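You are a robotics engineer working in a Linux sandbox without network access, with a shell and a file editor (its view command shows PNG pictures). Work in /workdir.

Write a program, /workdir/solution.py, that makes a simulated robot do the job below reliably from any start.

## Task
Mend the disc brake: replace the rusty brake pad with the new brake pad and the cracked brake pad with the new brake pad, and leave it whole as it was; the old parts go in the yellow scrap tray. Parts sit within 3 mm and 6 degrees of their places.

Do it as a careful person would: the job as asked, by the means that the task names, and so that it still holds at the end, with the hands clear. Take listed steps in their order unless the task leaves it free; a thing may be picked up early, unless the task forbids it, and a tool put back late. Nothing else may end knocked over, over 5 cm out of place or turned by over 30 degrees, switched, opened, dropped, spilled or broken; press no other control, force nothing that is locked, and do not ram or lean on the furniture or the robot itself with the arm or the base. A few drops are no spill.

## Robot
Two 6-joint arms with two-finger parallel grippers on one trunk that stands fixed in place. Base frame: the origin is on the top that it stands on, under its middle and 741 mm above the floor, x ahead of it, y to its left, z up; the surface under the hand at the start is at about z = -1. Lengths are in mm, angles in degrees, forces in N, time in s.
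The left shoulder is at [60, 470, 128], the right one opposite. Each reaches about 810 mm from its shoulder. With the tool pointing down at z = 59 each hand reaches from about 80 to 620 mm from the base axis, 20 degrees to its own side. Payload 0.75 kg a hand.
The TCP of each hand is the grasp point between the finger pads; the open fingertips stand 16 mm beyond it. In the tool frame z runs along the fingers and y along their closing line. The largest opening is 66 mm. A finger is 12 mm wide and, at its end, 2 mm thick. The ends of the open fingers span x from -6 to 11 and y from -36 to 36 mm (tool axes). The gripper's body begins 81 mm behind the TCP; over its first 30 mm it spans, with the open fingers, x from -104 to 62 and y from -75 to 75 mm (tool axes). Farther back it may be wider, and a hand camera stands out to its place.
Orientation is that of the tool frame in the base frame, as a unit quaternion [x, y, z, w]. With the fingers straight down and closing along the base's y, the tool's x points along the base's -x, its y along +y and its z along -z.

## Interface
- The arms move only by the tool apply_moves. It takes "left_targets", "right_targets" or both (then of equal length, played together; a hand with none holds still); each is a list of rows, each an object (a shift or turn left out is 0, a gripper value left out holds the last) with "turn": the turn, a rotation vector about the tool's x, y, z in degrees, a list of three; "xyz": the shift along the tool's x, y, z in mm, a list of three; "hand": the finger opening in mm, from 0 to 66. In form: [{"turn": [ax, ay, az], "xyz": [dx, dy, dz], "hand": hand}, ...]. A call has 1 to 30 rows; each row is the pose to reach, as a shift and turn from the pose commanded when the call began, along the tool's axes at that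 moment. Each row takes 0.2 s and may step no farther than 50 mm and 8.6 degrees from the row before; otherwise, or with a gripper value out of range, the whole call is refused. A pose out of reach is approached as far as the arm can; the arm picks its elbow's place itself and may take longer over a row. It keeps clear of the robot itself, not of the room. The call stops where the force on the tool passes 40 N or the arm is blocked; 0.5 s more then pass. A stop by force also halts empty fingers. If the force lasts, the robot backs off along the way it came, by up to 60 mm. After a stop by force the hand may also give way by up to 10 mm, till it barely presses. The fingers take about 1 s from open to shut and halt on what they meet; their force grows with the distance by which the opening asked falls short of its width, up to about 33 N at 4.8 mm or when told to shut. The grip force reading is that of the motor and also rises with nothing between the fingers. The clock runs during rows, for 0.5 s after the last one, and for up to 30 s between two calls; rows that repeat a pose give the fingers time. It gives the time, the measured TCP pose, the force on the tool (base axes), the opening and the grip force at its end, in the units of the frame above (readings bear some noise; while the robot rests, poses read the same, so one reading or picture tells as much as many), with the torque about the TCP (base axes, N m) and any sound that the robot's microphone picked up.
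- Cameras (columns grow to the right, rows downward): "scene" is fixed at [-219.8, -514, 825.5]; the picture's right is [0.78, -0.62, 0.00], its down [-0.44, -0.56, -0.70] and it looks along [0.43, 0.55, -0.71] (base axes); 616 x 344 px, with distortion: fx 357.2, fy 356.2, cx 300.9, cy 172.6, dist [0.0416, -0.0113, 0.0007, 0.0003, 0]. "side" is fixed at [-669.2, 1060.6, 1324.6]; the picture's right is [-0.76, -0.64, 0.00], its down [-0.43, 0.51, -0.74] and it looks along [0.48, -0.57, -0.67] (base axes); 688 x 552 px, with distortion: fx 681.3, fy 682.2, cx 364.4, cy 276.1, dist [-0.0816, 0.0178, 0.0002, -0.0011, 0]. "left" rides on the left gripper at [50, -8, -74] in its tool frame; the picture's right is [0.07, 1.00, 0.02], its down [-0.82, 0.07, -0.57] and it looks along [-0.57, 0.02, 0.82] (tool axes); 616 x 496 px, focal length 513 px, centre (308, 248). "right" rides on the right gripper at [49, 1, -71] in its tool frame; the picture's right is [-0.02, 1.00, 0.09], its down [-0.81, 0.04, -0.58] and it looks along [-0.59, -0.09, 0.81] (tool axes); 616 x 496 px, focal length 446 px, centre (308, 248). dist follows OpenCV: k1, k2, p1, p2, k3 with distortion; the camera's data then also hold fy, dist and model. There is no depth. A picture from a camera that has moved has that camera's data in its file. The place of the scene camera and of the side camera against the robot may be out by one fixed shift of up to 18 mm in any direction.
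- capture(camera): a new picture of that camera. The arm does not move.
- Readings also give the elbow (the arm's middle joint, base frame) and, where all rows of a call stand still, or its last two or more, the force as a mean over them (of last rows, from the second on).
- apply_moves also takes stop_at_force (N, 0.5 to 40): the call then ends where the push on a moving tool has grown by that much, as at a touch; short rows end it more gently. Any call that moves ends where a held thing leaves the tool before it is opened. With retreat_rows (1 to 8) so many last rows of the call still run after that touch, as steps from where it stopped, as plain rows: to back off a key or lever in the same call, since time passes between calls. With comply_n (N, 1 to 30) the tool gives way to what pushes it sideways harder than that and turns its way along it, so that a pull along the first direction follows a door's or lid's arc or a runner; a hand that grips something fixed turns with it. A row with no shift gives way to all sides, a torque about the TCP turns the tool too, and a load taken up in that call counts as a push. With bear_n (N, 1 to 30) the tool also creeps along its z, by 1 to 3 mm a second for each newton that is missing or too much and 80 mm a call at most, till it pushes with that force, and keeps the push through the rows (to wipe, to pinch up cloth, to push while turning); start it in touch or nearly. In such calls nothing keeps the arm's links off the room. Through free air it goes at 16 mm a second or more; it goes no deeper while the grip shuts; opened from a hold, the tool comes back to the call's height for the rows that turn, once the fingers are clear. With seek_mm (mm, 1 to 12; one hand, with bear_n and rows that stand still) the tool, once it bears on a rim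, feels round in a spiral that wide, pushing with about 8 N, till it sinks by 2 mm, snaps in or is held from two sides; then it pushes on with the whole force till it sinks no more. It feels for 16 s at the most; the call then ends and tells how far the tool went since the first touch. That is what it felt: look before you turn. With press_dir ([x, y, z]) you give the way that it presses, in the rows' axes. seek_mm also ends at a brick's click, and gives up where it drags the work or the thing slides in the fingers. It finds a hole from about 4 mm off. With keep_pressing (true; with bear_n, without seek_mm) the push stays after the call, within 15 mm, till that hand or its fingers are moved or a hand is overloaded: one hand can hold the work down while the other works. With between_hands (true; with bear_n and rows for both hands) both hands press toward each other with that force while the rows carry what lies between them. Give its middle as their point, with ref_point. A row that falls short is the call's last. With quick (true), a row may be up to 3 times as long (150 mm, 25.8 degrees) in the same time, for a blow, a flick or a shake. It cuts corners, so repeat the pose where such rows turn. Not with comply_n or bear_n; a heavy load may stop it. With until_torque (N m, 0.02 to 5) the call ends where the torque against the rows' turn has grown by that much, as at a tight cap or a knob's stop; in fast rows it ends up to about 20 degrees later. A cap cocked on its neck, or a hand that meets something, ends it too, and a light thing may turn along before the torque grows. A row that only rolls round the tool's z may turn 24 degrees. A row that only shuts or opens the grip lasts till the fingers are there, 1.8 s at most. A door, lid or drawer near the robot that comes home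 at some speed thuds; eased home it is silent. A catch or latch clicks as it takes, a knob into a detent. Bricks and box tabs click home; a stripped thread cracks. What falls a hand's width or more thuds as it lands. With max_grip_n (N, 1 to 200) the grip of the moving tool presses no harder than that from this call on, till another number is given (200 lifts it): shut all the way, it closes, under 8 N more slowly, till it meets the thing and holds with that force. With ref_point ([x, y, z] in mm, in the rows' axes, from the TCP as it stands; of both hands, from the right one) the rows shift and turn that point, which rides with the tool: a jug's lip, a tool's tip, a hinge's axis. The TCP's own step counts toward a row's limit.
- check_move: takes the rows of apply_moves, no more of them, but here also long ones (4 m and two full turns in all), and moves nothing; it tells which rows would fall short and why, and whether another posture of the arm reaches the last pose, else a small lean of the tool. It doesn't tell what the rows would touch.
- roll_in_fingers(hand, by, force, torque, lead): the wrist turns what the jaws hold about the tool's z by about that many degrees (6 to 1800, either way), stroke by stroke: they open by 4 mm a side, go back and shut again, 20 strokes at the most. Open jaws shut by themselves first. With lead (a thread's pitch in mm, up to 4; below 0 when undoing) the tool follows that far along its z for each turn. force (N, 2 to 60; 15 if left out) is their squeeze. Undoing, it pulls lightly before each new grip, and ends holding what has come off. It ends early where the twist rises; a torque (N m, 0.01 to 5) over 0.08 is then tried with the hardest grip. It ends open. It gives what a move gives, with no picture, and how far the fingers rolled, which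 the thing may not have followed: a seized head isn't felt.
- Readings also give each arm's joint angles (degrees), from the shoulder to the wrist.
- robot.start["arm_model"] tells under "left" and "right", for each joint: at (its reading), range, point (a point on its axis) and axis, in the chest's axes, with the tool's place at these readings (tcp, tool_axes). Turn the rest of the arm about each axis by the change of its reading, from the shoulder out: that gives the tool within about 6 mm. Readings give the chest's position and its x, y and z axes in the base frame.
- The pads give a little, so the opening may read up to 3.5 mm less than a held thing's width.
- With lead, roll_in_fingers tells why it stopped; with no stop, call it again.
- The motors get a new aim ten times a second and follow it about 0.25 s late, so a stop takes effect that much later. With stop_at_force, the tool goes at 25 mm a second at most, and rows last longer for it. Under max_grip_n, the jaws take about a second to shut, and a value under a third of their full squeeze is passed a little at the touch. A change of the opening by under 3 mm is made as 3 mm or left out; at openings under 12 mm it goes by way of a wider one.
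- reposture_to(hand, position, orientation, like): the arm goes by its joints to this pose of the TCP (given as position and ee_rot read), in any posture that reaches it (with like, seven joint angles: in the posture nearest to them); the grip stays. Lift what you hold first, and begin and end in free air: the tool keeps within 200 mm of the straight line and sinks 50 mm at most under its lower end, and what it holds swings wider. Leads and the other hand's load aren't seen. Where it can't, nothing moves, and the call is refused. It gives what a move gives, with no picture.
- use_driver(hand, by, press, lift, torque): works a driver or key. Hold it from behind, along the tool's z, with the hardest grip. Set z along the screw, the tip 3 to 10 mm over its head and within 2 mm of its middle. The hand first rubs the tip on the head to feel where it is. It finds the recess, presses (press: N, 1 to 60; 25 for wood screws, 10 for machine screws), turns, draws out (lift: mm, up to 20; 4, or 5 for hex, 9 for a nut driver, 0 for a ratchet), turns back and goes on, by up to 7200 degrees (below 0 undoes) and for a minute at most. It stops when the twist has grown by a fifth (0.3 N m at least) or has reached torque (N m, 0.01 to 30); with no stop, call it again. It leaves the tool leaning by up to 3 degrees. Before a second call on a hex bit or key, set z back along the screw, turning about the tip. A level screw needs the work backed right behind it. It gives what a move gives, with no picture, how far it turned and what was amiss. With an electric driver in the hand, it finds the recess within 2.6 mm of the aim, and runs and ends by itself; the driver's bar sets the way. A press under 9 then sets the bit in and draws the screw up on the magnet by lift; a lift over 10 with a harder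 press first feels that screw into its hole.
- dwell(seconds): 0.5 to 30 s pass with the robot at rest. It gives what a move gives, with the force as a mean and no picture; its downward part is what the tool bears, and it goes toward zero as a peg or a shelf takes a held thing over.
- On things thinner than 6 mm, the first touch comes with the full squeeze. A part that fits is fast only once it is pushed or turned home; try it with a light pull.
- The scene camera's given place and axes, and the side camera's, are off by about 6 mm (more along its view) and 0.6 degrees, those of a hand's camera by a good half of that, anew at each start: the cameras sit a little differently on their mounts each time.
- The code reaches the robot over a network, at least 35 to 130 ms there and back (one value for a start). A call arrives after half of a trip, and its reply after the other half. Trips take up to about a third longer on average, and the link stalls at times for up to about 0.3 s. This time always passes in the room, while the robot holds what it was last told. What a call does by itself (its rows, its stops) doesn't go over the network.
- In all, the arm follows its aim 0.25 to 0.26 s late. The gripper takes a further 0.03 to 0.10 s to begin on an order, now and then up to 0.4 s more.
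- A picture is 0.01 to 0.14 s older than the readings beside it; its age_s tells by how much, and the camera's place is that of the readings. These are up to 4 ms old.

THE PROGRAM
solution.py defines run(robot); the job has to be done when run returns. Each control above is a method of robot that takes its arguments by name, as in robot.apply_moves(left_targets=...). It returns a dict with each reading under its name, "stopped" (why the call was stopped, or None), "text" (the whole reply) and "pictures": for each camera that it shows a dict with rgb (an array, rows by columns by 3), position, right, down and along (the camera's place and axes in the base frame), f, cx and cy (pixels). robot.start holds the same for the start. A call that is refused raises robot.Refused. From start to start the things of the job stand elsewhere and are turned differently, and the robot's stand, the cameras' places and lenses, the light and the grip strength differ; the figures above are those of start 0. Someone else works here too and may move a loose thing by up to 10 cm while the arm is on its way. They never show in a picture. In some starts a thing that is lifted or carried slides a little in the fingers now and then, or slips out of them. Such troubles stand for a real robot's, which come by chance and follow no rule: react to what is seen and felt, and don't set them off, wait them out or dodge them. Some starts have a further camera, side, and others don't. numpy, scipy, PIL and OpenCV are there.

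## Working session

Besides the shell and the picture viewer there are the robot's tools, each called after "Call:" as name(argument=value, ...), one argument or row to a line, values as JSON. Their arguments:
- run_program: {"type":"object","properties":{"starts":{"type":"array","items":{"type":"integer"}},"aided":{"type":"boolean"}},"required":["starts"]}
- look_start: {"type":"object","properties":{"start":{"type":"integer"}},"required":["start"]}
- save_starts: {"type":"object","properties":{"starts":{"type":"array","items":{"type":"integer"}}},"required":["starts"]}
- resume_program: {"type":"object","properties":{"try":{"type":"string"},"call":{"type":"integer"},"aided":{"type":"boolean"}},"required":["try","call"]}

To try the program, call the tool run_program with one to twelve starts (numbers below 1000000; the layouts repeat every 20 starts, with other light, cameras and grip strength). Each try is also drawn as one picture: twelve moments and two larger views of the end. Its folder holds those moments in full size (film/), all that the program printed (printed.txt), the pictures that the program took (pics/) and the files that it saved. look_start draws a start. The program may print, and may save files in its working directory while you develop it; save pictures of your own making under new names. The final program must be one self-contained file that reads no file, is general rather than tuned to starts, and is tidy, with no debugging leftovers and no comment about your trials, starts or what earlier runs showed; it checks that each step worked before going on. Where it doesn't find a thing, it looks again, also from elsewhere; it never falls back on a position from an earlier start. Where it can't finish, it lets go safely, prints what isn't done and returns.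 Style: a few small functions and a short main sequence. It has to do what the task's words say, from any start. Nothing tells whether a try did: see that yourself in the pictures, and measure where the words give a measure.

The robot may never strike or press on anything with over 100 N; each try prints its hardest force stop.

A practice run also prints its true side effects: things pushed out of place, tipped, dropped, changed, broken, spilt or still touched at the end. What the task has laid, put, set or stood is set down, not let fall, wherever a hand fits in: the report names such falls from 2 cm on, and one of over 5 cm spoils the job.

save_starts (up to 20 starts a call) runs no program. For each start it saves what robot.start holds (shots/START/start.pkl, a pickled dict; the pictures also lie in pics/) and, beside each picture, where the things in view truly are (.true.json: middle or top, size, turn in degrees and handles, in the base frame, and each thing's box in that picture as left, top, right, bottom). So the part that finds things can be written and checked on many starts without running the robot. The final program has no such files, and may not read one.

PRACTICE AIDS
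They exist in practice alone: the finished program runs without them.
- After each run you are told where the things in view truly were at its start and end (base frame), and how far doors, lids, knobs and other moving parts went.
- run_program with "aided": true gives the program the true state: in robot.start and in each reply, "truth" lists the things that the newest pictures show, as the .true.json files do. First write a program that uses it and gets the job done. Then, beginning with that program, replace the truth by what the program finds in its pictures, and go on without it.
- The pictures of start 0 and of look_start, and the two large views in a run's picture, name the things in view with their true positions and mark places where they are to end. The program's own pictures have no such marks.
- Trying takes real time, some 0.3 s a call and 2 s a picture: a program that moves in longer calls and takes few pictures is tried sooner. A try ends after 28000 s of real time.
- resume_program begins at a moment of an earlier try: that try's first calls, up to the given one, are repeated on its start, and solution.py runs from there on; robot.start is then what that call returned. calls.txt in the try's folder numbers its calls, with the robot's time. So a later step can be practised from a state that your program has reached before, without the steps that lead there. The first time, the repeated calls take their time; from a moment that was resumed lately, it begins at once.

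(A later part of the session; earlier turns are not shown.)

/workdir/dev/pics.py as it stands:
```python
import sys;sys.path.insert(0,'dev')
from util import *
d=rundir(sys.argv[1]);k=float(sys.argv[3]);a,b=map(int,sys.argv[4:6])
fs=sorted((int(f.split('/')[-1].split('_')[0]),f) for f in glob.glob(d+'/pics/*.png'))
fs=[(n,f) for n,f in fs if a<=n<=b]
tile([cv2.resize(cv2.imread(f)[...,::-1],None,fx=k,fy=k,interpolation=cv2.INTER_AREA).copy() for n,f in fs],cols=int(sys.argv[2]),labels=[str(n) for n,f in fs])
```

Call:
run_program(
  starts=[140,141,142,143,144,145,146,147,148,149],
  aided=false,
)

```text
start 140: the program ran to its end; ended at 875 s after 601 calls; force stops 0; side effects: none; picture: runs/047_start140/film.png
truly, at the start (base frame, mm): new brake pad middle [168.0, -274.0, 54.0], turned -79.0 degrees; new brake pad middle [224.0, -263.0, 54.0], turned -79.0 degrees; pad pin middle [157.0, -11.0, 144.0], turned -79.0 degrees; pad cover middle [167.0, -9.0, 151.0], turned -79.0 degrees; rusty brake pad middle [155.0, -11.0, 142.0], turned -79.0 degrees; cracked brake pad middle [180.0, -7.0, 142.0], turned 101.0 degrees; yellow scrap tray top [112.0, 254.0, 3.0], turned -76.0 degrees; leaflet middle [378.0, 395.0, 126.0], turned -80.0 degrees; brake cleaner can middle [506.0, 663.0, 108.0], turned -51.0 degrees; scrap tray middle [112.0, 254.0, 16.0], turned -76.0 degrees; hydraulic fluid bottle middle [611.0, -87.0, 103.0], turned -53.0 degrees
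truly, at the end (base frame, mm): new brake pad middle [154.0, -11.0, 142.0], turned -80.0 degrees; new brake pad middle [179.0, -6.0, 142.0], turned 100.0 degrees; pad pin middle [156.0, -11.0, 144.0], turned -80.0 degrees; pad cover middle [167.0, -9.0, 151.0], turned -80.0 degrees; rusty brake pad middle [142.0, 270.0, 10.0], turned -165.0 degrees; cracked brake pad middle [85.0, 254.0, 10.0], turned 16.0 degrees; yellow scrap tray top [112.0, 255.0, 3.0], turned -76.0 degrees; leaflet middle [378.0, 395.0, 126.0], turned -80.0 degrees; scrap tray middle [112.0, 255.0, 16.0], turned -76.0 degrees
The brake is mended, and the old pads are in the scrap tray.

start 141: the program ran to its end; ended at 892 s after 646 calls; force stops 0; side effects: none; picture: runs/047_start141/film.png
truly, at the start (base frame, mm): new brake pad middle [237.0, -290.0, 46.0], turned -80.0 degrees; new brake pad middle [268.0, -265.0, 46.0], turned -85.0 degrees; pad pin middle [227.0, -28.0, 133.0], turned -80.0 degrees; pad cover middle [237.0, -26.0, 140.0], turned -80.0 degrees; rusty brake pad middle [225.0, -28.0, 131.0], turned -80.0 degrees; cracked brake pad middle [249.0, -24.0, 131.0], turned 100.0 degrees; yellow scrap tray top [187.0, 246.0, -3.0], turned -79.0 degrees; brake cleaner can middle [475.0, 614.0, 99.0], turned -56.0 degrees; leaflet middle [437.0, 257.0, 135.0], turned -76.0 degrees; scrap tray middle [187.0, 246.0, 11.0], turned -79.0 degrees; hydraulic fluid bottle middle [637.0, -55.0, 98.0], turned -91.0 degrees
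truly, at the end (base frame, mm): new brake pad middle [249.0, -24.0, 131.0], turned 99.0 degrees; new brake pad middle [225.0, -29.0, 131.0], turned -80.0 degrees; pad pin middle [228.0, -28.0, 133.0], turned -80.0 degrees; pad cover middle [237.0, -26.0, 140.0], turned -80.0 degrees; rusty brake pad middle [219.0, 258.0, 4.0], turned -168.0 degrees; cracked brake pad middle [152.0, 256.0, 4.0], turned 13.0 degrees; yellow scrap tray top [187.0, 247.0, -3.0], turned -79.0 degrees; leaflet middle [437.0, 257.0, 135.0], turned -76.0 degrees; scrap tray middle [187.0, 247.0, 11.0], turned -79.0 degrees
Setback: the new front pad left the fingers.
The brake is mended, and the old pads are in the scrap tray.

start 142: the program ran to its end; ended at 985 s after 691 calls; force stops 3, the hardest at 53 N; side effects: none; picture: runs/047_start142/film.png
truly, at the start (base frame, mm): new brake pad middle [118.0, -339.0, 47.0], turned -105.0 degrees; new brake pad middle [172.0, -353.0, 47.0], turned -105.0 degrees; pad pin middle [221.0, -97.0, 135.0], turned -105.0 degrees; pad cover middle [231.0, -100.0, 142.0], turned -105.0 degrees; rusty brake pad middle [220.0, -97.0, 133.0], turned -105.0 degrees; cracked brake pad middle [243.0, -103.0, 133.0], turned 75.0 degrees; yellow scrap tray top [270.0, 185.0, -2.0], turned -110.0 degrees; scrap tray middle [270.0, 185.0, 10.0], turned -110.0 degrees; hydraulic fluid bottle middle [628.0, -245.0, 94.0], turned -39.0 degrees
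truly, at the end (base frame, mm): new brake pad middle [220.0, -97.0, 133.0], turned -105.0 degrees; new brake pad middle [243.0, -102.0, 133.0], turned 75.0 degrees; pad pin middle [221.0, -98.0, 135.0], turned -104.0 degrees; pad cover middle [231.0, -100.0, 142.0], turned -106.0 degrees; rusty brake pad middle [302.0, 184.0, 4.0], turned -19.0 degrees; cracked brake pad middle [245.0, 200.0, 4.0], turned 160.0 degrees; yellow scrap tray top [270.0, 185.0, -2.0], turned -110.0 degrees; scrap tray middle [270.0, 185.0, 10.0], turned -110.0 degrees
Setback: the new rear pad left the fingers.
Setback: the right arm was stopped.
Setback: the right arm was stopped.
Setback: the right arm was stopped.
The brake is mended, and the old pads are in the scrap tray.

start 143: the program ran to its end; ended at 967 s after 668 calls; force stops 0; side effects: none; picture: runs/047_start143/film.png
truly, at the start (base frame, mm): new brake pad middle [281.0, -236.0, 46.0], turned -86.0 degrees; new brake pad middle [339.0, -232.0, 46.0], turned -86.0 degrees; pad pin middle [302.0, 26.0, 138.0], turned -86.0 degrees; pad cover middle [313.0, 27.0, 145.0], turned -86.0 degrees; rusty brake pad middle [300.0, 26.0, 135.0], turned -86.0 degrees; cracked brake pad middle [325.0, 28.0, 135.0], turned 94.0 degrees; yellow scrap tray top [292.0, 294.0, -5.0], turned -94.0 degrees; scrap tray middle [292.0, 294.0, 9.0], turned -94.0 degrees
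truly, at the end (base frame, mm): new brake pad middle [325.0, 28.0, 135.0], turned 93.0 degrees; new brake pad middle [300.0, 27.0, 135.0], turned -86.0 degrees; pad pin middle [302.0, 26.0, 138.0], turned -86.0 degrees; pad cover middle [313.0, 27.0, 145.0], turned -86.0 degrees; rusty brake pad middle [330.0, 308.0, 2.0], turned -6.0 degrees; cracked brake pad middle [266.0, 307.0, 2.0], turned 175.0 degrees; yellow scrap tray top [292.0, 294.0, -5.0], turned -94.0 degrees; scrap tray middle [292.0, 294.0, 9.0], turned -94.0 degrees; leaflet middle [545.0, 385.0, 115.0], turned -78.0 degrees
The brake is mended, and the old pads are in the scrap tray.

start 144: the program ran to its end; ended at 912 s after 642 calls; force stops 0; side effects: none; picture: runs/047_start144/film.png
truly, at the start (base frame, mm): new brake pad middle [167.0, -241.0, 46.0], turned -103.0 degrees; new brake pad middle [249.0, -254.0, 46.0], turned -111.0 degrees; pad pin middle [263.0, 4.0, 138.0], turned -103.0 degrees; pad cover middle [274.0, 1.0, 145.0], turned -103.0 degrees; rusty brake pad middle [261.0, 4.0, 135.0], turned -103.0 degrees; cracked brake pad middle [286.0, -2.0, 135.0], turned 77.0 degrees; yellow scrap tray top [339.0, 255.0, -5.0], turned -114.0 degrees; scrap tray middle [339.0, 255.0, 8.0], turned -114.0 degrees; leaflet middle [572.0, 208.0, 121.0], turned -99.0 degrees; hydraulic fluid bottle middle [639.0, -171.0, 100.0], turned -108.0 degrees
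truly, at the end (base frame, mm): new brake pad middle [286.0, -1.0, 135.0], turned 76.0 degrees; new brake pad middle [262.0, 4.0, 135.0], turned -104.0 degrees; pad pin middle [264.0, 4.0, 138.0], turned -103.0 degrees; pad cover middle [274.0, 1.0, 145.0], turned -103.0 degrees; rusty brake pad middle [366.0, 245.0, 2.0], turned -26.0 degrees; cracked brake pad middle [310.0, 269.0, 2.0], turned 154.0 degrees; yellow scrap tray top [339.0, 255.0, -5.0], turned -114.0 degrees; scrap tray middle [339.0, 255.0, 8.0], turned -114.0 degrees; leaflet middle [572.0, 208.0, 121.0], turned -99.0 degrees
The brake is mended, and the old pads are in the scrap tray.

start 145: the program ran to its end; ended at 897 s after 602 calls; force stops 0; side effects: none; picture: runs/047_start145/film.png
truly, at the start (base frame, mm): new brake pad middle [176.0, -358.0, 52.0], turned -99.0 degrees; new brake pad middle [233.0, -368.0, 52.0], turned -99.0 degrees; pad pin middle [255.0, -108.0, 144.0], turned -99.0 degrees; pad cover middle [265.0, -109.0, 151.0], turned -99.0 degrees; rusty brake pad middle [253.0, -107.0, 141.0], turned -99.0 degrees; cracked brake pad middle [278.0, -111.0, 141.0], turned 81.0 degrees; yellow scrap tray top [294.0, 150.0, 1.0], turned -103.0 degrees; scrap tray middle [294.0, 150.0, 14.0], turned -103.0 degrees
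truly, at the end (base frame, mm): new brake pad middle [278.0, -112.0, 141.0], turned 81.0 degrees; new brake pad middle [252.0, -107.0, 141.0], turned -99.0 degrees; pad pin middle [255.0, -108.0, 144.0], turned -99.0 degrees; pad cover middle [265.0, -109.0, 151.0], turned -100.0 degrees; rusty brake pad middle [321.0, 152.0, 8.0], turned -16.0 degrees; cracked brake pad middle [262.0, 166.0, 8.0], turned 162.0 degrees; yellow scrap tray top [294.0, 150.0, 1.0], turned -103.0 degrees; scrap tray middle [294.0, 150.0, 14.0], turned -103.0 degrees
Setback: the pad cover has moved.
The brake is mended, and the old pads are in the scrap tray.

start 146: the program ran to its end; ended at 907 s after 631 calls; force stops 0; side effects: none; picture: runs/047_start146/film.png
truly, at the start (base frame, mm): new brake pad middle [275.0, -248.0, 50.0], turned -76.0 degrees; new brake pad middle [330.0, -235.0, 50.0], turned -76.0 degrees; pad pin middle [248.0, 13.0, 139.0], turned -76.0 degrees; pad cover middle [259.0, 15.0, 145.0], turned -76.0 degrees; rusty brake pad middle [247.0, 12.0, 136.0], turned -76.0 degrees; cracked brake pad middle [270.0, 18.0, 136.0], turned 104.0 degrees; yellow scrap tray top [181.0, 294.0, 0.0], turned -72.0 degrees; scrap tray middle [181.0, 294.0, 14.0], turned -72.0 degrees; leaflet middle [532.0, 343.0, 134.0], turned -72.0 degrees
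truly, at the end (base frame, mm): new brake pad middle [270.0, 19.0, 136.0], turned 104.0 degrees; new brake pad middle [247.0, 13.0, 136.0], turned -76.0 degrees; pad pin middle [247.0, 13.0, 139.0], turned -76.0 degrees; pad cover middle [259.0, 15.0, 145.0], turned -77.0 degrees; rusty brake pad middle [207.0, 311.0, 7.0], turned 16.0 degrees; cracked brake pad middle [148.0, 289.0, 7.0], turned -163.0 degrees; yellow scrap tray top [181.0, 295.0, 0.0], turned -72.0 degrees; scrap tray middle [181.0, 295.0, 14.0], turned -72.0 degrees; leaflet middle [532.0, 343.0, 134.0], turned -72.0 degrees
The brake is mended, and the old pads are in the scrap tray.

start 147: the program ran to its end; ended at 969 s after 688 calls; force stops 0; side effects: none; picture: runs/047_start147/film.png
truly, at the start (base frame, mm): new brake pad middle [160.0, -284.0, 54.0], turned -92.0 degrees; new brake pad middle [218.0, -286.0, 54.0], turned -92.0 degrees; pad pin middle [209.0, -26.0, 145.0], turned -92.0 degrees; pad cover middle [220.0, -26.0, 152.0], turned -92.0 degrees; rusty brake pad middle [207.0, -26.0, 142.0], turned -92.0 degrees; cracked brake pad middle [232.0, -27.0, 142.0], turned 88.0 degrees; yellow scrap tray top [205.0, 268.0, 3.0], turned -84.0 degrees; scrap tray middle [205.0, 268.0, 16.0], turned -84.0 degrees; leaflet middle [589.0, 263.0, 127.0], turned -87.0 degrees; brake cleaner can middle [674.0, 579.0, 99.0], turned -115.0 degrees
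truly, at the end (base frame, mm): new brake pad middle [232.0, -27.0, 142.0], turned 87.0 degrees; new brake pad middle [207.0, -26.0, 142.0], turned -93.0 degrees; pad pin middle [209.0, -26.0, 145.0], turned 88.0 degrees; pad cover middle [220.0, -26.0, 152.0], turned -92.0 degrees; rusty brake pad middle [239.0, 279.0, 10.0], turned -171.0 degrees; cracked brake pad middle [177.0, 276.0, 10.0], turned 6.0 degrees; yellow scrap tray top [205.0, 268.0, 3.0], turned -84.0 degrees; scrap tray middle [205.0, 268.0, 16.0], turned -84.0 degrees; leaflet middle [589.0, 263.0, 127.0], turned -87.0 degrees
Setback: the pad pin left the fingers.
The brake is mended, and the old pads are in the scrap tray.

start 148: the program ran to its end; ended at 1321 s after 928 calls; force stops 0; side effects: none; picture: runs/047_start148/film.png
truly, at the start (base frame, mm): new brake pad middle [304.0, -230.0, 52.0], turned -83.0 degrees; new brake pad middle [364.0, -223.0, 52.0], turned -83.0 degrees; pad pin middle [311.0, 33.0, 147.0], turned -83.0 degrees; pad cover middle [322.0, 34.0, 154.0], turned -83.0 degrees; rusty brake pad middle [309.0, 33.0, 144.0], turned -83.0 degrees; cracked brake pad middle [335.0, 36.0, 144.0], turned 97.0 degrees; yellow scrap tray top [262.0, 312.0, -1.0], turned -79.0 degrees; scrap tray middle [262.0, 312.0, 13.0], turned -79.0 degrees; leaflet middle [507.0, 387.0, 126.0], turned -91.0 degrees
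truly, at the end (base frame, mm): new brake pad middle [309.0, 33.0, 144.0], turned -83.0 degrees; new brake pad middle [336.0, 36.0, 144.0], turned 97.0 degrees; pad pin middle [311.0, 33.0, 147.0], turned -83.0 degrees; pad cover middle [322.0, 34.0, 154.0], turned 97.0 degrees; rusty brake pad middle [302.0, 326.0, 6.0], turned 12.0 degrees; cracked brake pad middle [227.0, 324.0, 6.0], turned -169.0 degrees; yellow scrap tray top [261.0, 312.0, -1.0], turned -79.0 degrees; scrap tray middle [261.0, 312.0, 13.0], turned -79.0 degrees; leaflet middle [507.0, 387.0, 126.0], turned -91.0 degrees
Setback: the cracked pad left the fingers.
Setback: something is in the way to the cracked pad.
Setback: the pad cover left the fingers.
The brake is mended, and the old pads are in the scrap tray.

start 149: the program ran to its end; ended at 1109 s after 736 calls; force stops 0; side effects: none; picture: runs/047_start149/film.png
truly, at the start (base frame, mm): new brake pad middle [206.0, -242.0, 49.0], turned -97.0 degrees; new brake pad middle [264.0, -249.0, 49.0], turned -97.0 degrees; pad pin middle [274.0, 12.0, 142.0], turned -97.0 degrees; pad cover middle [285.0, 10.0, 149.0], turned -97.0 degrees; rusty brake pad middle [273.0, 12.0, 139.0], turned -97.0 degrees; cracked brake pad middle [298.0, 9.0, 139.0], turned 83.0 degrees; yellow scrap tray top [309.0, 304.0, -3.0], turned -97.0 degrees; scrap tray middle [309.0, 304.0, 11.0], turned -97.0 degrees
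truly, at the end (base frame, mm): new brake pad middle [272.0, 12.0, 139.0], turned -97.0 degrees; new brake pad middle [298.0, 8.0, 139.0], turned 83.0 degrees; pad pin middle [273.0, 12.0, 142.0], turned -97.0 degrees; pad cover middle [285.0, 10.0, 149.0], turned -96.0 degrees; rusty brake pad middle [345.0, 309.0, 4.0], turned -13.0 degrees; cracked brake pad middle [284.0, 316.0, 4.0], turned 168.0 degrees; yellow scrap tray top [310.0, 305.0, -3.0], turned -97.0 degrees; scrap tray middle [310.0, 305.0, 11.0], turned -97.0 degrees
Setback: the pad pin left the fingers.
The brake is mended, and the old pads are in the scrap tray.
```

```bash
cd /workdir && ls runs/047_start142/pics/*.png | xargs -n1 basename | sed 's/.png//' | awk -F_ '$1>270 && $1<480' | tr '\n' ' '; echo; awk '$1>=284 && $1<=400{printf "%s:%s%s ", $1,$2,($4=="capture"?"c":"")}' runs/047_start142/calls.txt; python3 dev/pics.py 047.142 6 0.42 284 400
```

```text
295_left 297_left 299_left 314_left 316_left 319_left 322_right 325_right 330_right 355_right 357_right 368_right 370_right 374_right 392_left 395_left 401_left 403_left 434_left 436_left 443_left 445_left 448_right 450_right 461_right 463_right 474_right 476_right 
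284:369.8 285:370.2c 286:378.5 287:378.9c 288:385.6 289:390.1 290:390.9 291:391.7 292:392.0c 293:393.1 294:393.8 295:394.8 296:395.8 297:396.7 298:397.5 299:398.2 300:399.0 301:400.0 302:401.0 303:401.7 304:403.3 305:404.6 306:407.3 307:408.9 308:410.5 309:411.5 310:413.1 311:414.4 312:417.4 313:418.2 314:420.1 315:420.5c 316:426.7 317:427.1c 318:433.1 319:434.6 320:436.3 321:437.3 322:438.8 323:440.4 324:442.6 325:443.3 326:445.7 327:446.1c 328:452.1 329:452.5c 330:459.4 331:464.0 332:465.1 333:465.5c 334:466.5 335:467.5 336:468.5 337:469.4 338:470.2 339:471.0 340:471.9 341:472.9 342:473.7 343:475.2 344:476.6 345:481.2 346:482.9 347:483.9 348:484.7 349:487.8 350:488.2c 351:492.2 352:492.6c 353:494.4 354:495.2 355:495.9 356:496.7 357:500.9 358:501.2c 359:505.5 360:505.8c 361:507.6 362:508.3 363:509.1 364:509.9 365:510.9 366:511.6 367:512.5 368:513.2 369:514.0 370:514.8 371:515.5 372:516.3 373:517.3 374:518.2 375:519.2 376:520.2 377:520.9 378:521.9 379:522.9 380:523.8 381:524.8 382:525.8 383:526.8 384:527.7 385:528.7 386:529.8 387:530.7 388:531.5 389:535.5 390:535.8c 391:540.0 392:540.4c 393:542.7 394:544.3 395:546.4 396:547.2 397:551.3 398:551.6c 399:555.9 400:556.2c 
```

View /workdir/pics/a.png

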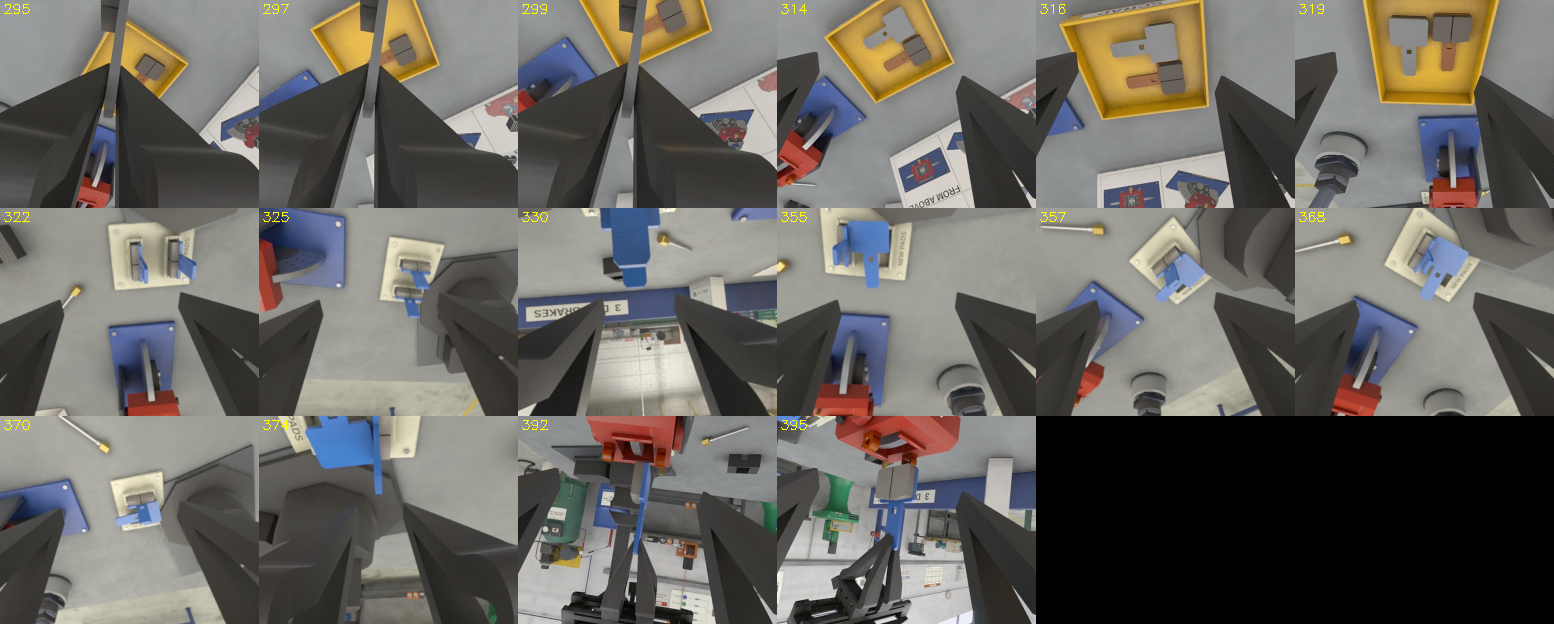

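```bash
cd /workdir && ls && cmp solution.py old/final_v11.py && echo same && ls -d */047* 2>/dev/null; find . -maxdepth 3 -name '047*' | head -12
```

```text
__pycache__
dev
old
pics
runs
shots
solution.py
start0
same
runs/047_start140
runs/047_start141
runs/047_start142
runs/047_start143
runs/047_start144
runs/047_start145
runs/047_start146
runs/047_start147
runs/047_start148
runs/047_start149
./runs/047_start146
./runs/047_start141
./runs/047_start142
./runs/047_start143
./runs/047_start149
./runs/047_start144
./runs/047_start140
./runs/047_start148
./runs/047_start147
./runs/047_start145
```

```bash
cd /workdir && cat dev/p4_arm.py dev/p6_hand.py
```

```text
# ---------------------------------------------------------------- the arms

DOWN, UP = rot(y=180), np.array([0, 0, 1.0])
OPEN = 66.0
UPPER_ARM, FOREARM, HAND, REACH, CHEST_RADIUS = (59.55, 300.0), 300.0, 199.8, 598, 130
JOINT_RANGE = np.array([(-170, 170), (-98, 66), (30, 157), (-170, 170), (12, 122), (-170, 170)])
STIFFNESS = np.array([1.3, 4.2, 3.9, 1.2, 1.3, 0.3])  # N m per degree
STICK = np.array([0.05, 0.05, 0.07, 0.12, 0.1, 0.25])  # smaller errors of a joint are left alone
SLACK = np.array([33, 7])  # so many mm or degrees of lead with no force to match: the robot has dropped the command


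class Trouble(Exception):
    """A step did not work out."""


class Astray(Trouble):
    """A part is not where this hand can take it."""


def aim(x, y, z, heading, tilt):
    """A pose of the tool whose fingers point down, tilted toward a heading, with the camera behind them."""
    return at(x, y, z) @ rot(z=heading) @ rot(y=-tilt) @ DOWN


class Arm:
    """Moves one soft arm. Joint angles are as read; offsets and trim turn them into true poses of the tool."""

    def __init__(self, robot, side):
        self.robot, self.side = robot, side
        self.chest = np.round(robot.start["chest position"])
        self.shoulder = self.chest + robot.start["arm_model"][side]["point"][1]
        self.offsets, self.trim, self.snapped = np.zeros(6), at(), False
        self.lag = np.outer((-1, 1), (0.3, 0.6, 0.5, 0.2, 0.25, 0.3))  # the command's lead, going back and forth
        self.command = self.read(robot.start)

    def read(self, reply):
        T = at(*reply[self.side + "_position"])
        T[:3, :3] = Rotation.from_quat(reply[self.side + "_ee_rot"]).as_matrix()
        self.reply, self.q, self.opening = reply, self.inverse(T), reply[self.side + "_grip_width"]
        self.force, self.snapped = np.array(reply[self.side + "_force"]), self.snapped or "snap" in str(reply.get("heard"))
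        return T

    def elbow(self, q):
        return pose(self.shoulder, (0, 0, q[0])) @ rot(y=q[1]) @ pose((UPPER_ARM[0], 0, UPPER_ARM[1]), (0, q[2], 0))

    def forward(self, q):
        return self.elbow(q) @ pose((0, 0, FOREARM), (0, 0, q[3])) @ rot(y=q[4]) @ pose((0, 0, HAND), (0, 0, q[5]))

    def inverse(self, T):
        x, y, z = apply(T, (0, 0, -HAND)) - self.shoulder
        a, b, crook = norm(UPPER_ARM), FOREARM, np.arctan2(*UPPER_ARM)
        d = np.clip(norm((x, y, z)), 10, a + b - 1e-6)
        lift = np.arctan2(np.hypot(x, y), z) - np.arccos((d * d + a * a - b * b) / (2 * a * d)) - crook
        q = np.degrees([np.arctan2(y, x), lift, np.arccos((d * d - a * a - b * b) / (2 * a * b)) + crook])
        R = inv(rot(z=q[0]) @ rot(y=q[1] + q[2])) @ T
        wrist = np.arctan2([R[1, 2], np.hypot(R[0, 2], R[1, 2]), R[2, 1]], [R[0, 2], R[2, 2], -R[2, 0]])
        return np.r_[q, np.degrees(wrist)]

    def tool(self, q):
        return self.forward(q + self.offsets) @ self.trim

    def joints(self, T):
        return self.inverse(T @ inv(self.trim)) - self.offsets

    @property
    def pose(self):
        return self.tool(self.q)

    def room(self, *poses):
        """The least that any joint has left to its limit, or the wrist to the chest, at these poses.

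        Beyond the arm's reach, the lean that the tool needs counts against it.
        """
        q, wrists = np.array([self.joints(T) for T in poses]), np.array([apply(T, (0, 0, -HAND)) for T in poses])
        leans = np.degrees(np.maximum(norm(wrists - self.shoulder, axis=1) - REACH, 0) / HAND)
        q[:, 2] = np.maximum(q[:, 2], JOINT_RANGE[2, 0] - leans)
        return min((q - JOINT_RANGE[:, 0]).min(), (JOINT_RANGE[:, 1] - q).min(), norm(wrists - self.chest, axis=1).min() - CHEST_RADIUS)

    def nearest(self, point, ahead=30):
        """The nearest point at the same height that the tool can well be held over, at least so far ahead of the shoulder."""
        way = np.maximum(point - self.shoulder, (ahead, -999, -999)) * (1, 1, 0)
        return np.r_[self.shoulder[:2], point[2]] + unit(way) * np.clip(norm(way), 210, 600)

    def wind_up(self, q, force):
        """How far the joints' commands must lead for the tool to push with this force."""
        levers = np.array([middle(self.tool(q + 0.1 * e) - self.tool(q)) for e in np.eye(6)]) / np.radians(0.1) / 1000
        return levers @ force / STIFFNESS

    def send(self, path, hand=None):
        """Commands a path of joint angles; False if the robot stopped early."""
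        poses = [self.command]
        for q in path:
            last, step = poses[-1], six(inv(poses[-1]) @ self.forward(q))
            n = int(max(norm(step[:3]) / 45, norm(step[3:]) / 8)) + 1
            poses += [last @ unsix(step * k / n) for k in range(1, n + 1)]
        for first in range(1, len(poses), 20):
            chunk = poses[first:first + 20]
            steps = [six(inv(self.command) @ T).tolist() for T in chunk]
            rows = [{"xyz": s[:3], "turn": s[3:], **({} if hand is None else {"hand": float(hand)})} for s in steps]
            try:
                reply = self.robot.apply_moves(**{self.side + "_targets": rows})
            except self.robot.Refused as refusal:
                raise Trouble(f"a move of the {self.side} arm was refused") from refusal
            reached = self.read(reply)
            slack = gap(chunk[-1], self.forward(self.q - self.wind_up(self.q, self.force)))
            if reply["stopped"] or (slack > SLACK).any():
                print('  !! slack', self.robot.n, np.array(slack)) #D
                self.command = reached
                return False
            self.command = chunk[-1]
        return True

    def near(self, T):
        """Joint angles within their ranges that put the tool at the place of a pose, turned as much like it as can be."""
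        outward = unit(np.cross(T[:3, 2], middle(T) - self.shoulder))
        leaning = (self.joints(pose(middle(T), outward * angle) @ at(*-middle(T)) @ T) for angle in range(0, 90, 2))
        q = next((q for q in leaning if q[2] > JOINT_RANGE[2, 0] and q[4] < JOINT_RANGE[4, 1]), None)
        if q is None:
            raise Trouble(f"the {self.side} arm does not reach")
        for _ in range(6):
            free, q = q, np.clip(q, *(JOINT_RANGE + (-3, 3)).T)
            if (q == free).all():
                break
            q = q + (self.joints(at(*middle(T - self.tool(q))) @ self.tool(q)) - q + 180) % 360 - 180
        return np.clip(q, *(JOINT_RANGE + (-3, 3)).T)

    def glide(self, goal, pace=30.0, via=(), force=None, hand=None, urge=0.0):
        """Goes to a pose along straight lines, with each joint's command led against its friction and a force."""
        points = np.array([middle(self.pose), *via, middle(goal)])
        marks = np.cumsum(np.r_[0, norm(np.diff(points, axis=0), axis=1)])
        start, turn = self.q, self.near(goal) - self.q
        n = int(max(marks[-1] / pace, abs(turn).max() / 7)) + 1
        path = []
        for t in np.arange(1, n + 1) / n:
            T = self.tool(start + turn * t)
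            T[:3, 3] = [np.interp(t * marks[-1], marks, c) for c in points.T]
            path.append(self.near(T))
        way, commands = np.zeros(6), []
        for before, q in zip([start, *path], path):
            way = np.clip(way + (q - before) / STICK, -1, 1)
            lead = self.lag.mean(0) + way ** 3 * (np.ptp(self.lag, axis=0) / 2 + urge)
            commands.append(q + lead + (0 if force is None else self.wind_up(q, force)))
        went = self.send(commands, hand)
        if went and force is None:
            for j in np.flatnonzero((abs(way) == 1) & ((n > 1) | (way * (self.q - start) > 0.1))):
                miss = np.clip((commands[-1] - self.q)[j] - self.lag[int(way[j] > 0), j], -0.6, 0.6)
                self.lag[:, j] += miss * np.array((0.2, 0.45) if way[j] > 0 else (0.45, 0.2))
            self.lag = np.sort(self.lag, axis=0)
        return went

    def go(self, goal, within=0.7, pace=30.0, via=(), hand=None, point=(0, 0, 0), loose=(0, 0, 0)):
        """Goes through free air as near to a pose as it can, and corrects until a point of the tool is there.

        An error along the direction loose counts less.
        """
        if self.room(goal) < -3: print('  !! beyond range', self.joints(goal)) #D
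        goal, urge, loose = self.tool(self.near(goal)), np.zeros(6), np.array(loose)
        for k in range(12):
            before = self.joints(goal) - self.q
            if not self.glide(goal, pace, () if k else via, hand=hand, urge=urge):
                raise Trouble(f"the {self.side} arm was stopped")
            stuck = (abs(before) > STICK) & ((self.joints(goal) - self.q) * np.sign(before) > 0.6 * abs(before))
            urge = np.where(stuck, np.minimum(urge + 0.07, 0.4), 0)
            off = apply(self.pose, point) - apply(goal, point)
            if max(norm(off - 0.6 * loose * (off @ loose)), 0.9 * gap(goal, self.pose)[1]) < within * (1 + 0.06 * k):
                break
        else: print('  !! go left', off, gap(goal, self.pose)[1]) #D

    def travel(self, goal, height=0.0, within=6.0, hand=None):
        """Goes to a pose by rising, crossing at no less than a height, and sinking."""
        height = max(height, self.pose[2, 3], goal[2, 3])
        self.go(goal, within, 35, [self.nearest((*T[:2, 3], height), -200) for T in np.linspace(self.pose, goal, 5)], hand)

    def rest(self, hand=None, rows=1):
        """Stays where it is, with no strain on the joints."""
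        self.send([self.q + self.lag.mean(0)] * rows, hand)

    def fingers(self, opening):
        self.rest(opening, 5)

    def shove(self, way, length, most, step=5.0, start=None):
        """Goes along a line against what resists it, with no more force than most, or until it snaps in; returns how far it got."""
        start = self.pose if start is None else start
        reach = done = middle(self.pose - start) @ way
        stalls, self.snapped = 0, False
        while done < length - 1 and stalls < 2 and not self.snapped:
            give = middle(self.tool(self.q + self.wind_up(self.q, way)) - self.pose) @ way
            ahead = min(done + step, length)
            reach = min(max(reach, done) + step, ahead + most * give)
            force = max(reach - ahead, 0) / give
            self.glide(at(*way * ahead) @ start, step / 2 + 0.1, force=way * force)
            gain = middle(self.pose - start) @ way - done
            done += gain
            reach = done if gain > 3 * step else reach  # it has come free
            stalls += force > most - 0.01 and gain < 0.5
            print('   shove', self.robot.n, round(force, 1), round(done, 1), middle(self.pose - start) - way * done, six(self.pose @ inv(start))[3:], self.force, self.opening) #D
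        self.rest()
        return done


# ---------------------------------------------------------------- hands and parts

PINCH = at(-3.6, 0, -12)  # from the middle of the fingertips to the tool's frame
POCKET = Shape([box(70, 70, (-20, 27))], step=100)  # a rack may hide so much of a standing pad
GRIPPER = Shape([box(25, 75, (-111, -81)), box((-104, 62), 20, (-111, -81)), box((40, 68), 25, (-81, -66)),
                 box(35, 35, (-220, -111))], step=10)
SLEEVE = Shape([box(30, 30, (100, FOREARM + 30))], step=25)
TRUNK = Shape([apply(at(-8) @ rot(y=-90), rod((-20, 55, 120), (56, 56, 45), sides=10)),
               apply(rot(y=-108), rod((60, 600), 36, sides=10)),
               *[apply(at(60, y) @ rot(y=-90), rod((-20, 180), 80, sides=8)) for y in (-470, 470)]], step=100)


class Hand(Arm):
    """An arm with its camera, whose place on the gripper is measured from the fingers' outline."""

    def __init__(self, robot, side):
        super().__init__(robot, side)
        view = View(robot.start["pictures"][side])
        fit = Fit([view], [(finger_shapes(self.opening)[0], at())], self.pose, (2, 2, 4, 0.25, 0.25, 0.25), view.pose)
        for change in np.random.default_rng(0).normal(size=(200, 6)) * (1.7, 1.7, 1.7, 0, 0, 0):
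            fit.refine(change, (12, 8, 5, 3, 2, 1.2, 0.8))
        fit.refine()
        self.bracket, self.camera = inv(self.pose) @ view.pose, inv(fit.pose) @ view.pose
        self.load = self.held = None  # the part in hand, and its pose in the tool's frame
        self.grip, self.width, self.setbacks = None, 0, 0  # how that part was taken, and how often that has failed since

    def view(self):
        time.sleep(0.3)
        view = View(self.robot.capture(camera=self.side)["pictures"][self.side])
        self.q = self.inverse(view.pose @ inv(self.bracket))
        return self.mounted(view)

    def mounted(self, view):
        view.pose, view.screens = self.pose @ self.camera, self.screens()
        return view

    def screens(self):
        """The fingers and what they hold, as (shape, pose)."""
        return [(finger_shapes(self.opening)[1], self.pose)] + ([(self.load.shape, self.pose @ self.held)] if self.load else [])

    def heading(self, point):
        """The easy way to face a point: outward from the shoulder, but across if the point is near it."""
        way = (point - self.shoulder)[:2]
        return bearing(way) - np.sign(self.shoulder[1]) * np.interp(norm(way), (220, 360), (65, 0))

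    def viewpoint(self, point, distance, dip, heading=None, roll=0.0):
        """The pose for viewing a point from a heading and dip, or from as near to that dip as the arm can."""
        heading = self.heading(point) if heading is None else heading
        lens = rot(z=roll) @ at(z=-distance) @ rot(y=25) @ at(*-middle(self.camera))
        poses = [aim(*point, heading, 90 - dip + change) @ lens for change in sorted(range(-20, 50, 4), key=abs)]
        return max(poses, key=lambda T: min(self.room(T), 2))

    def look(self, *where, height=0.0):
        self.travel(self.viewpoint(*where), height, 12, None if self.load else OPEN)
        return self.view()

    def retire(self):
        """Goes up and to its own side, out of the other hand's way."""
        side = np.sign(self.shoulder[1])
        self.travel(aim(*self.shoulder + (160, -190 * side, 200), -50 * side, 10), within=25)

    def send(self, path, hand=None):
        went = super().send(path, hand)
        if self.load and self.opening < self.width - 3.5:
            raise Trouble(f"the {self.unload().name} left the fingers")
        return went

    def unload(self):
        part, self.load = self.load, None
        if part:
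            part.pose = self.pose @ self.held
        return part

    def let_go(self, wider=20):
        """Opens the fingers and draws them back."""
        self.unload()
        self.fingers(min(self.opening + wider, OPEN))
        self.go(at(z=15) @ self.pose @ at(z=-35), 8, 12)


class Part:
    """A part of the brake at a scale. Its frame is the brake's while it sits in a seat that is not turned.

    Each kind tells: way and depth, how it comes out of its seat; tight, over how much of that depth it resists;
    crisp and faint, the least share of its edges that show where it is sought and where it is expected;
    least, the merit that a find needs; tinted, how many of its solids have its colour; patch and size, where these are;
    rests, how it can be set down; perches, how else it can come to lie; flips, poses that look much alike;
    pinches, where the fingertips take it, as (point, turn, width, opening); draws, the same in its seat; tugs, the same
    to loosen it first; pushes, where they press it home; rolls, turns about the pin's axis that leave it the same;
    mouth and angles, where its way in is watched, and from which headings and dips.
    """

    way, least, tinted, perches, draws, tugs, pushes, rolls, flips = UP, 40, 1, [], [], [], [], [0], [at()]
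    mouth, angles = (0, 0, 25), [(-100, 18), (-48, 18)]

    def __init__(self, name, colour, scale, turn=0):
        self.name, self.colour, self.seat = name, colour, rot(z=turn)
        self.shape, self.depth, self.tight = self.model(scale), self.depth * scale, self.tight * scale
        self.grips, self.seat_grips, self.first_grips = (
            [(at(*np.multiply(point, scale)) @ way @ PINCH, width * scale, opening) for point, way, width, opening in pinches]
            for pinches in (self.pinches, self.draws or self.pinches, self.tugs))
        self.twins = [at(z=9.5 * scale) @ rot(x=roll) @ at(z=-9.5 * scale) for roll in self.rolls]
        self.presses = [(at(*np.multiply(point, scale)) @ way @ PINCH, opening) for point, way, opening in self.pushes]
        self.pose, self.seated, self.screens, self.misses, self.searches = None, False, [], [], 0

    def centre(self, T=None):
        return apply(self.pose if T is None else T, (self.shape.corners.min(0) + self.shape.corners.max(0)) / 2)

    def doubts(self, grips):
        """How much the misses so far speak against each of some grips."""
        return np.array([sum(1 + 3 * (grip is g) + 2 * (width == w) for g, w in self.misses) for grip, width, _ in grips])

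    def lying(self, point, turn):
        """Its pose when it rests on a point, turned so."""
        return at(*(point - np.r_[self.centre(turn)[:2], apply(turn, self.shape.corners)[:, 2].min()])) @ turn

    def lyings(self, point, count=None):
        """Its poses on a point, in so many of its rests and with any heading."""
        return np.array([self.lying(point, rot(z=yaw) @ rest) for rest in self.rests[:count] for yaw in range(0, 360, 30)])


def lean(heading, tilt):
    return aim(0, 0, 0, heading, tilt)


class Cover(Part):
    model, depth, tight, patch, size, crisp, faint = staticmethod(cover_shape), 55, 7, (0, 0, 17), 62, 0.75, 0.53
    rests = [at(), rot(x=90), rot(x=180), rot(y=-90)]
    pinches = [((0, 0, 26), lean(heading, tilt), 47.2, OPEN) for tilt in (25, 45, -45) for heading in (90, -90)]
    pinches += [((0, 0, 14), lean(heading, tilt), 47.2, OPEN) for tilt in (135, -135, 90, -90, 180, 0) for heading in (90, -90)]
    pinches += [((15, 27 * k, 16.5), lean(180 + 45 * k, 90) @ rot(z=roll), 33, 52) for k in (-1, 1, 0) for roll in (90, -90)]
    pushes = [((0, 0, 37), rot(y=-tilt) @ lean(heading, 0), 46) for tilt in (0, 20) for heading in (0, 180)]


class Pin(Part):
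    model, depth, tight, patch, size, crisp, faint = staticmethod(pin_shape), 73.5, 50, (-52, 0, 9.5), 17, 0.52, 0.44
    way, rests, rolls = np.array([-1.0, 0, 0]), [rot(y=3) @ rot(x=-30)], [0, 15, -15, 30, -30, 45, -45]
    mouth, angles = (-65, 0, 35), [(-100, 52), (-100, 14)]
    pinches = [((x, 1.5, 6.9), rot(x=30) @ lean(heading, tilt), width, width + 18)
               for x, width in ((-25, 5.6), (-52, 16.2), (28, 5.6)) for tilt in (0, 30, -30) for heading in (0, 180)]
    draws = [((-33, 1.2, 7.4), rot(x=30) @ lean(0, 0), 6.6, 24)]
    tugs = [((-52, 0, 16), lean(90, 0), 17, 22), ((-52, -2.2, 15.6), lean(90, 20), 17, 22), pinches[6]]
    pushes = [((-64.5, 2 * k, 6), rot(x=25 * k) @ lean(0, 17), 4) for k in (1, -1)]


class Pad(Part):
    model, depth, tight, patch, size, crisp, faint = staticmethod(pad_shape), 40.5, 4, (-17.5, 0, 0), 45, 0.57, 0.55
    tinted, perches = 2, [rot(x=90), rot(x=-90)]
    rests, flips = [at(), rot(y=90), rot(y=-90)], [at(), at(-35) @ rot(z=180)]
    pinches = [((-17.5, 0, 41), lean(heading, tilt), 4.5, 26) for tilt in (25, 35, 45) for heading in (90, -90)]
    pinches += [((-17.5, 0, 40), lean(heading, tilt), 21.4, 40) for tilt in (55, -55) for heading in (0, 180)]
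    pinches += [((-12.7, 0, -18), lean(heading, tilt), 54, OPEN) for tilt in (90, -90, 65, -65, 115, -115) for heading in (0, 180)]
    pinches += [((-17.5, 0, 14), lean(heading, tilt) @ at(z=1), 21.4, 40) for tilt in (90, -90) for heading in (0, 180)]
    pinches += [((-12.7, 0, -22), lean(heading, tilt), 14.1, 34) for tilt in (90, -90, 150, -150) for heading in (90, -90)]


class OldPad(Pad):
    least = 70
```

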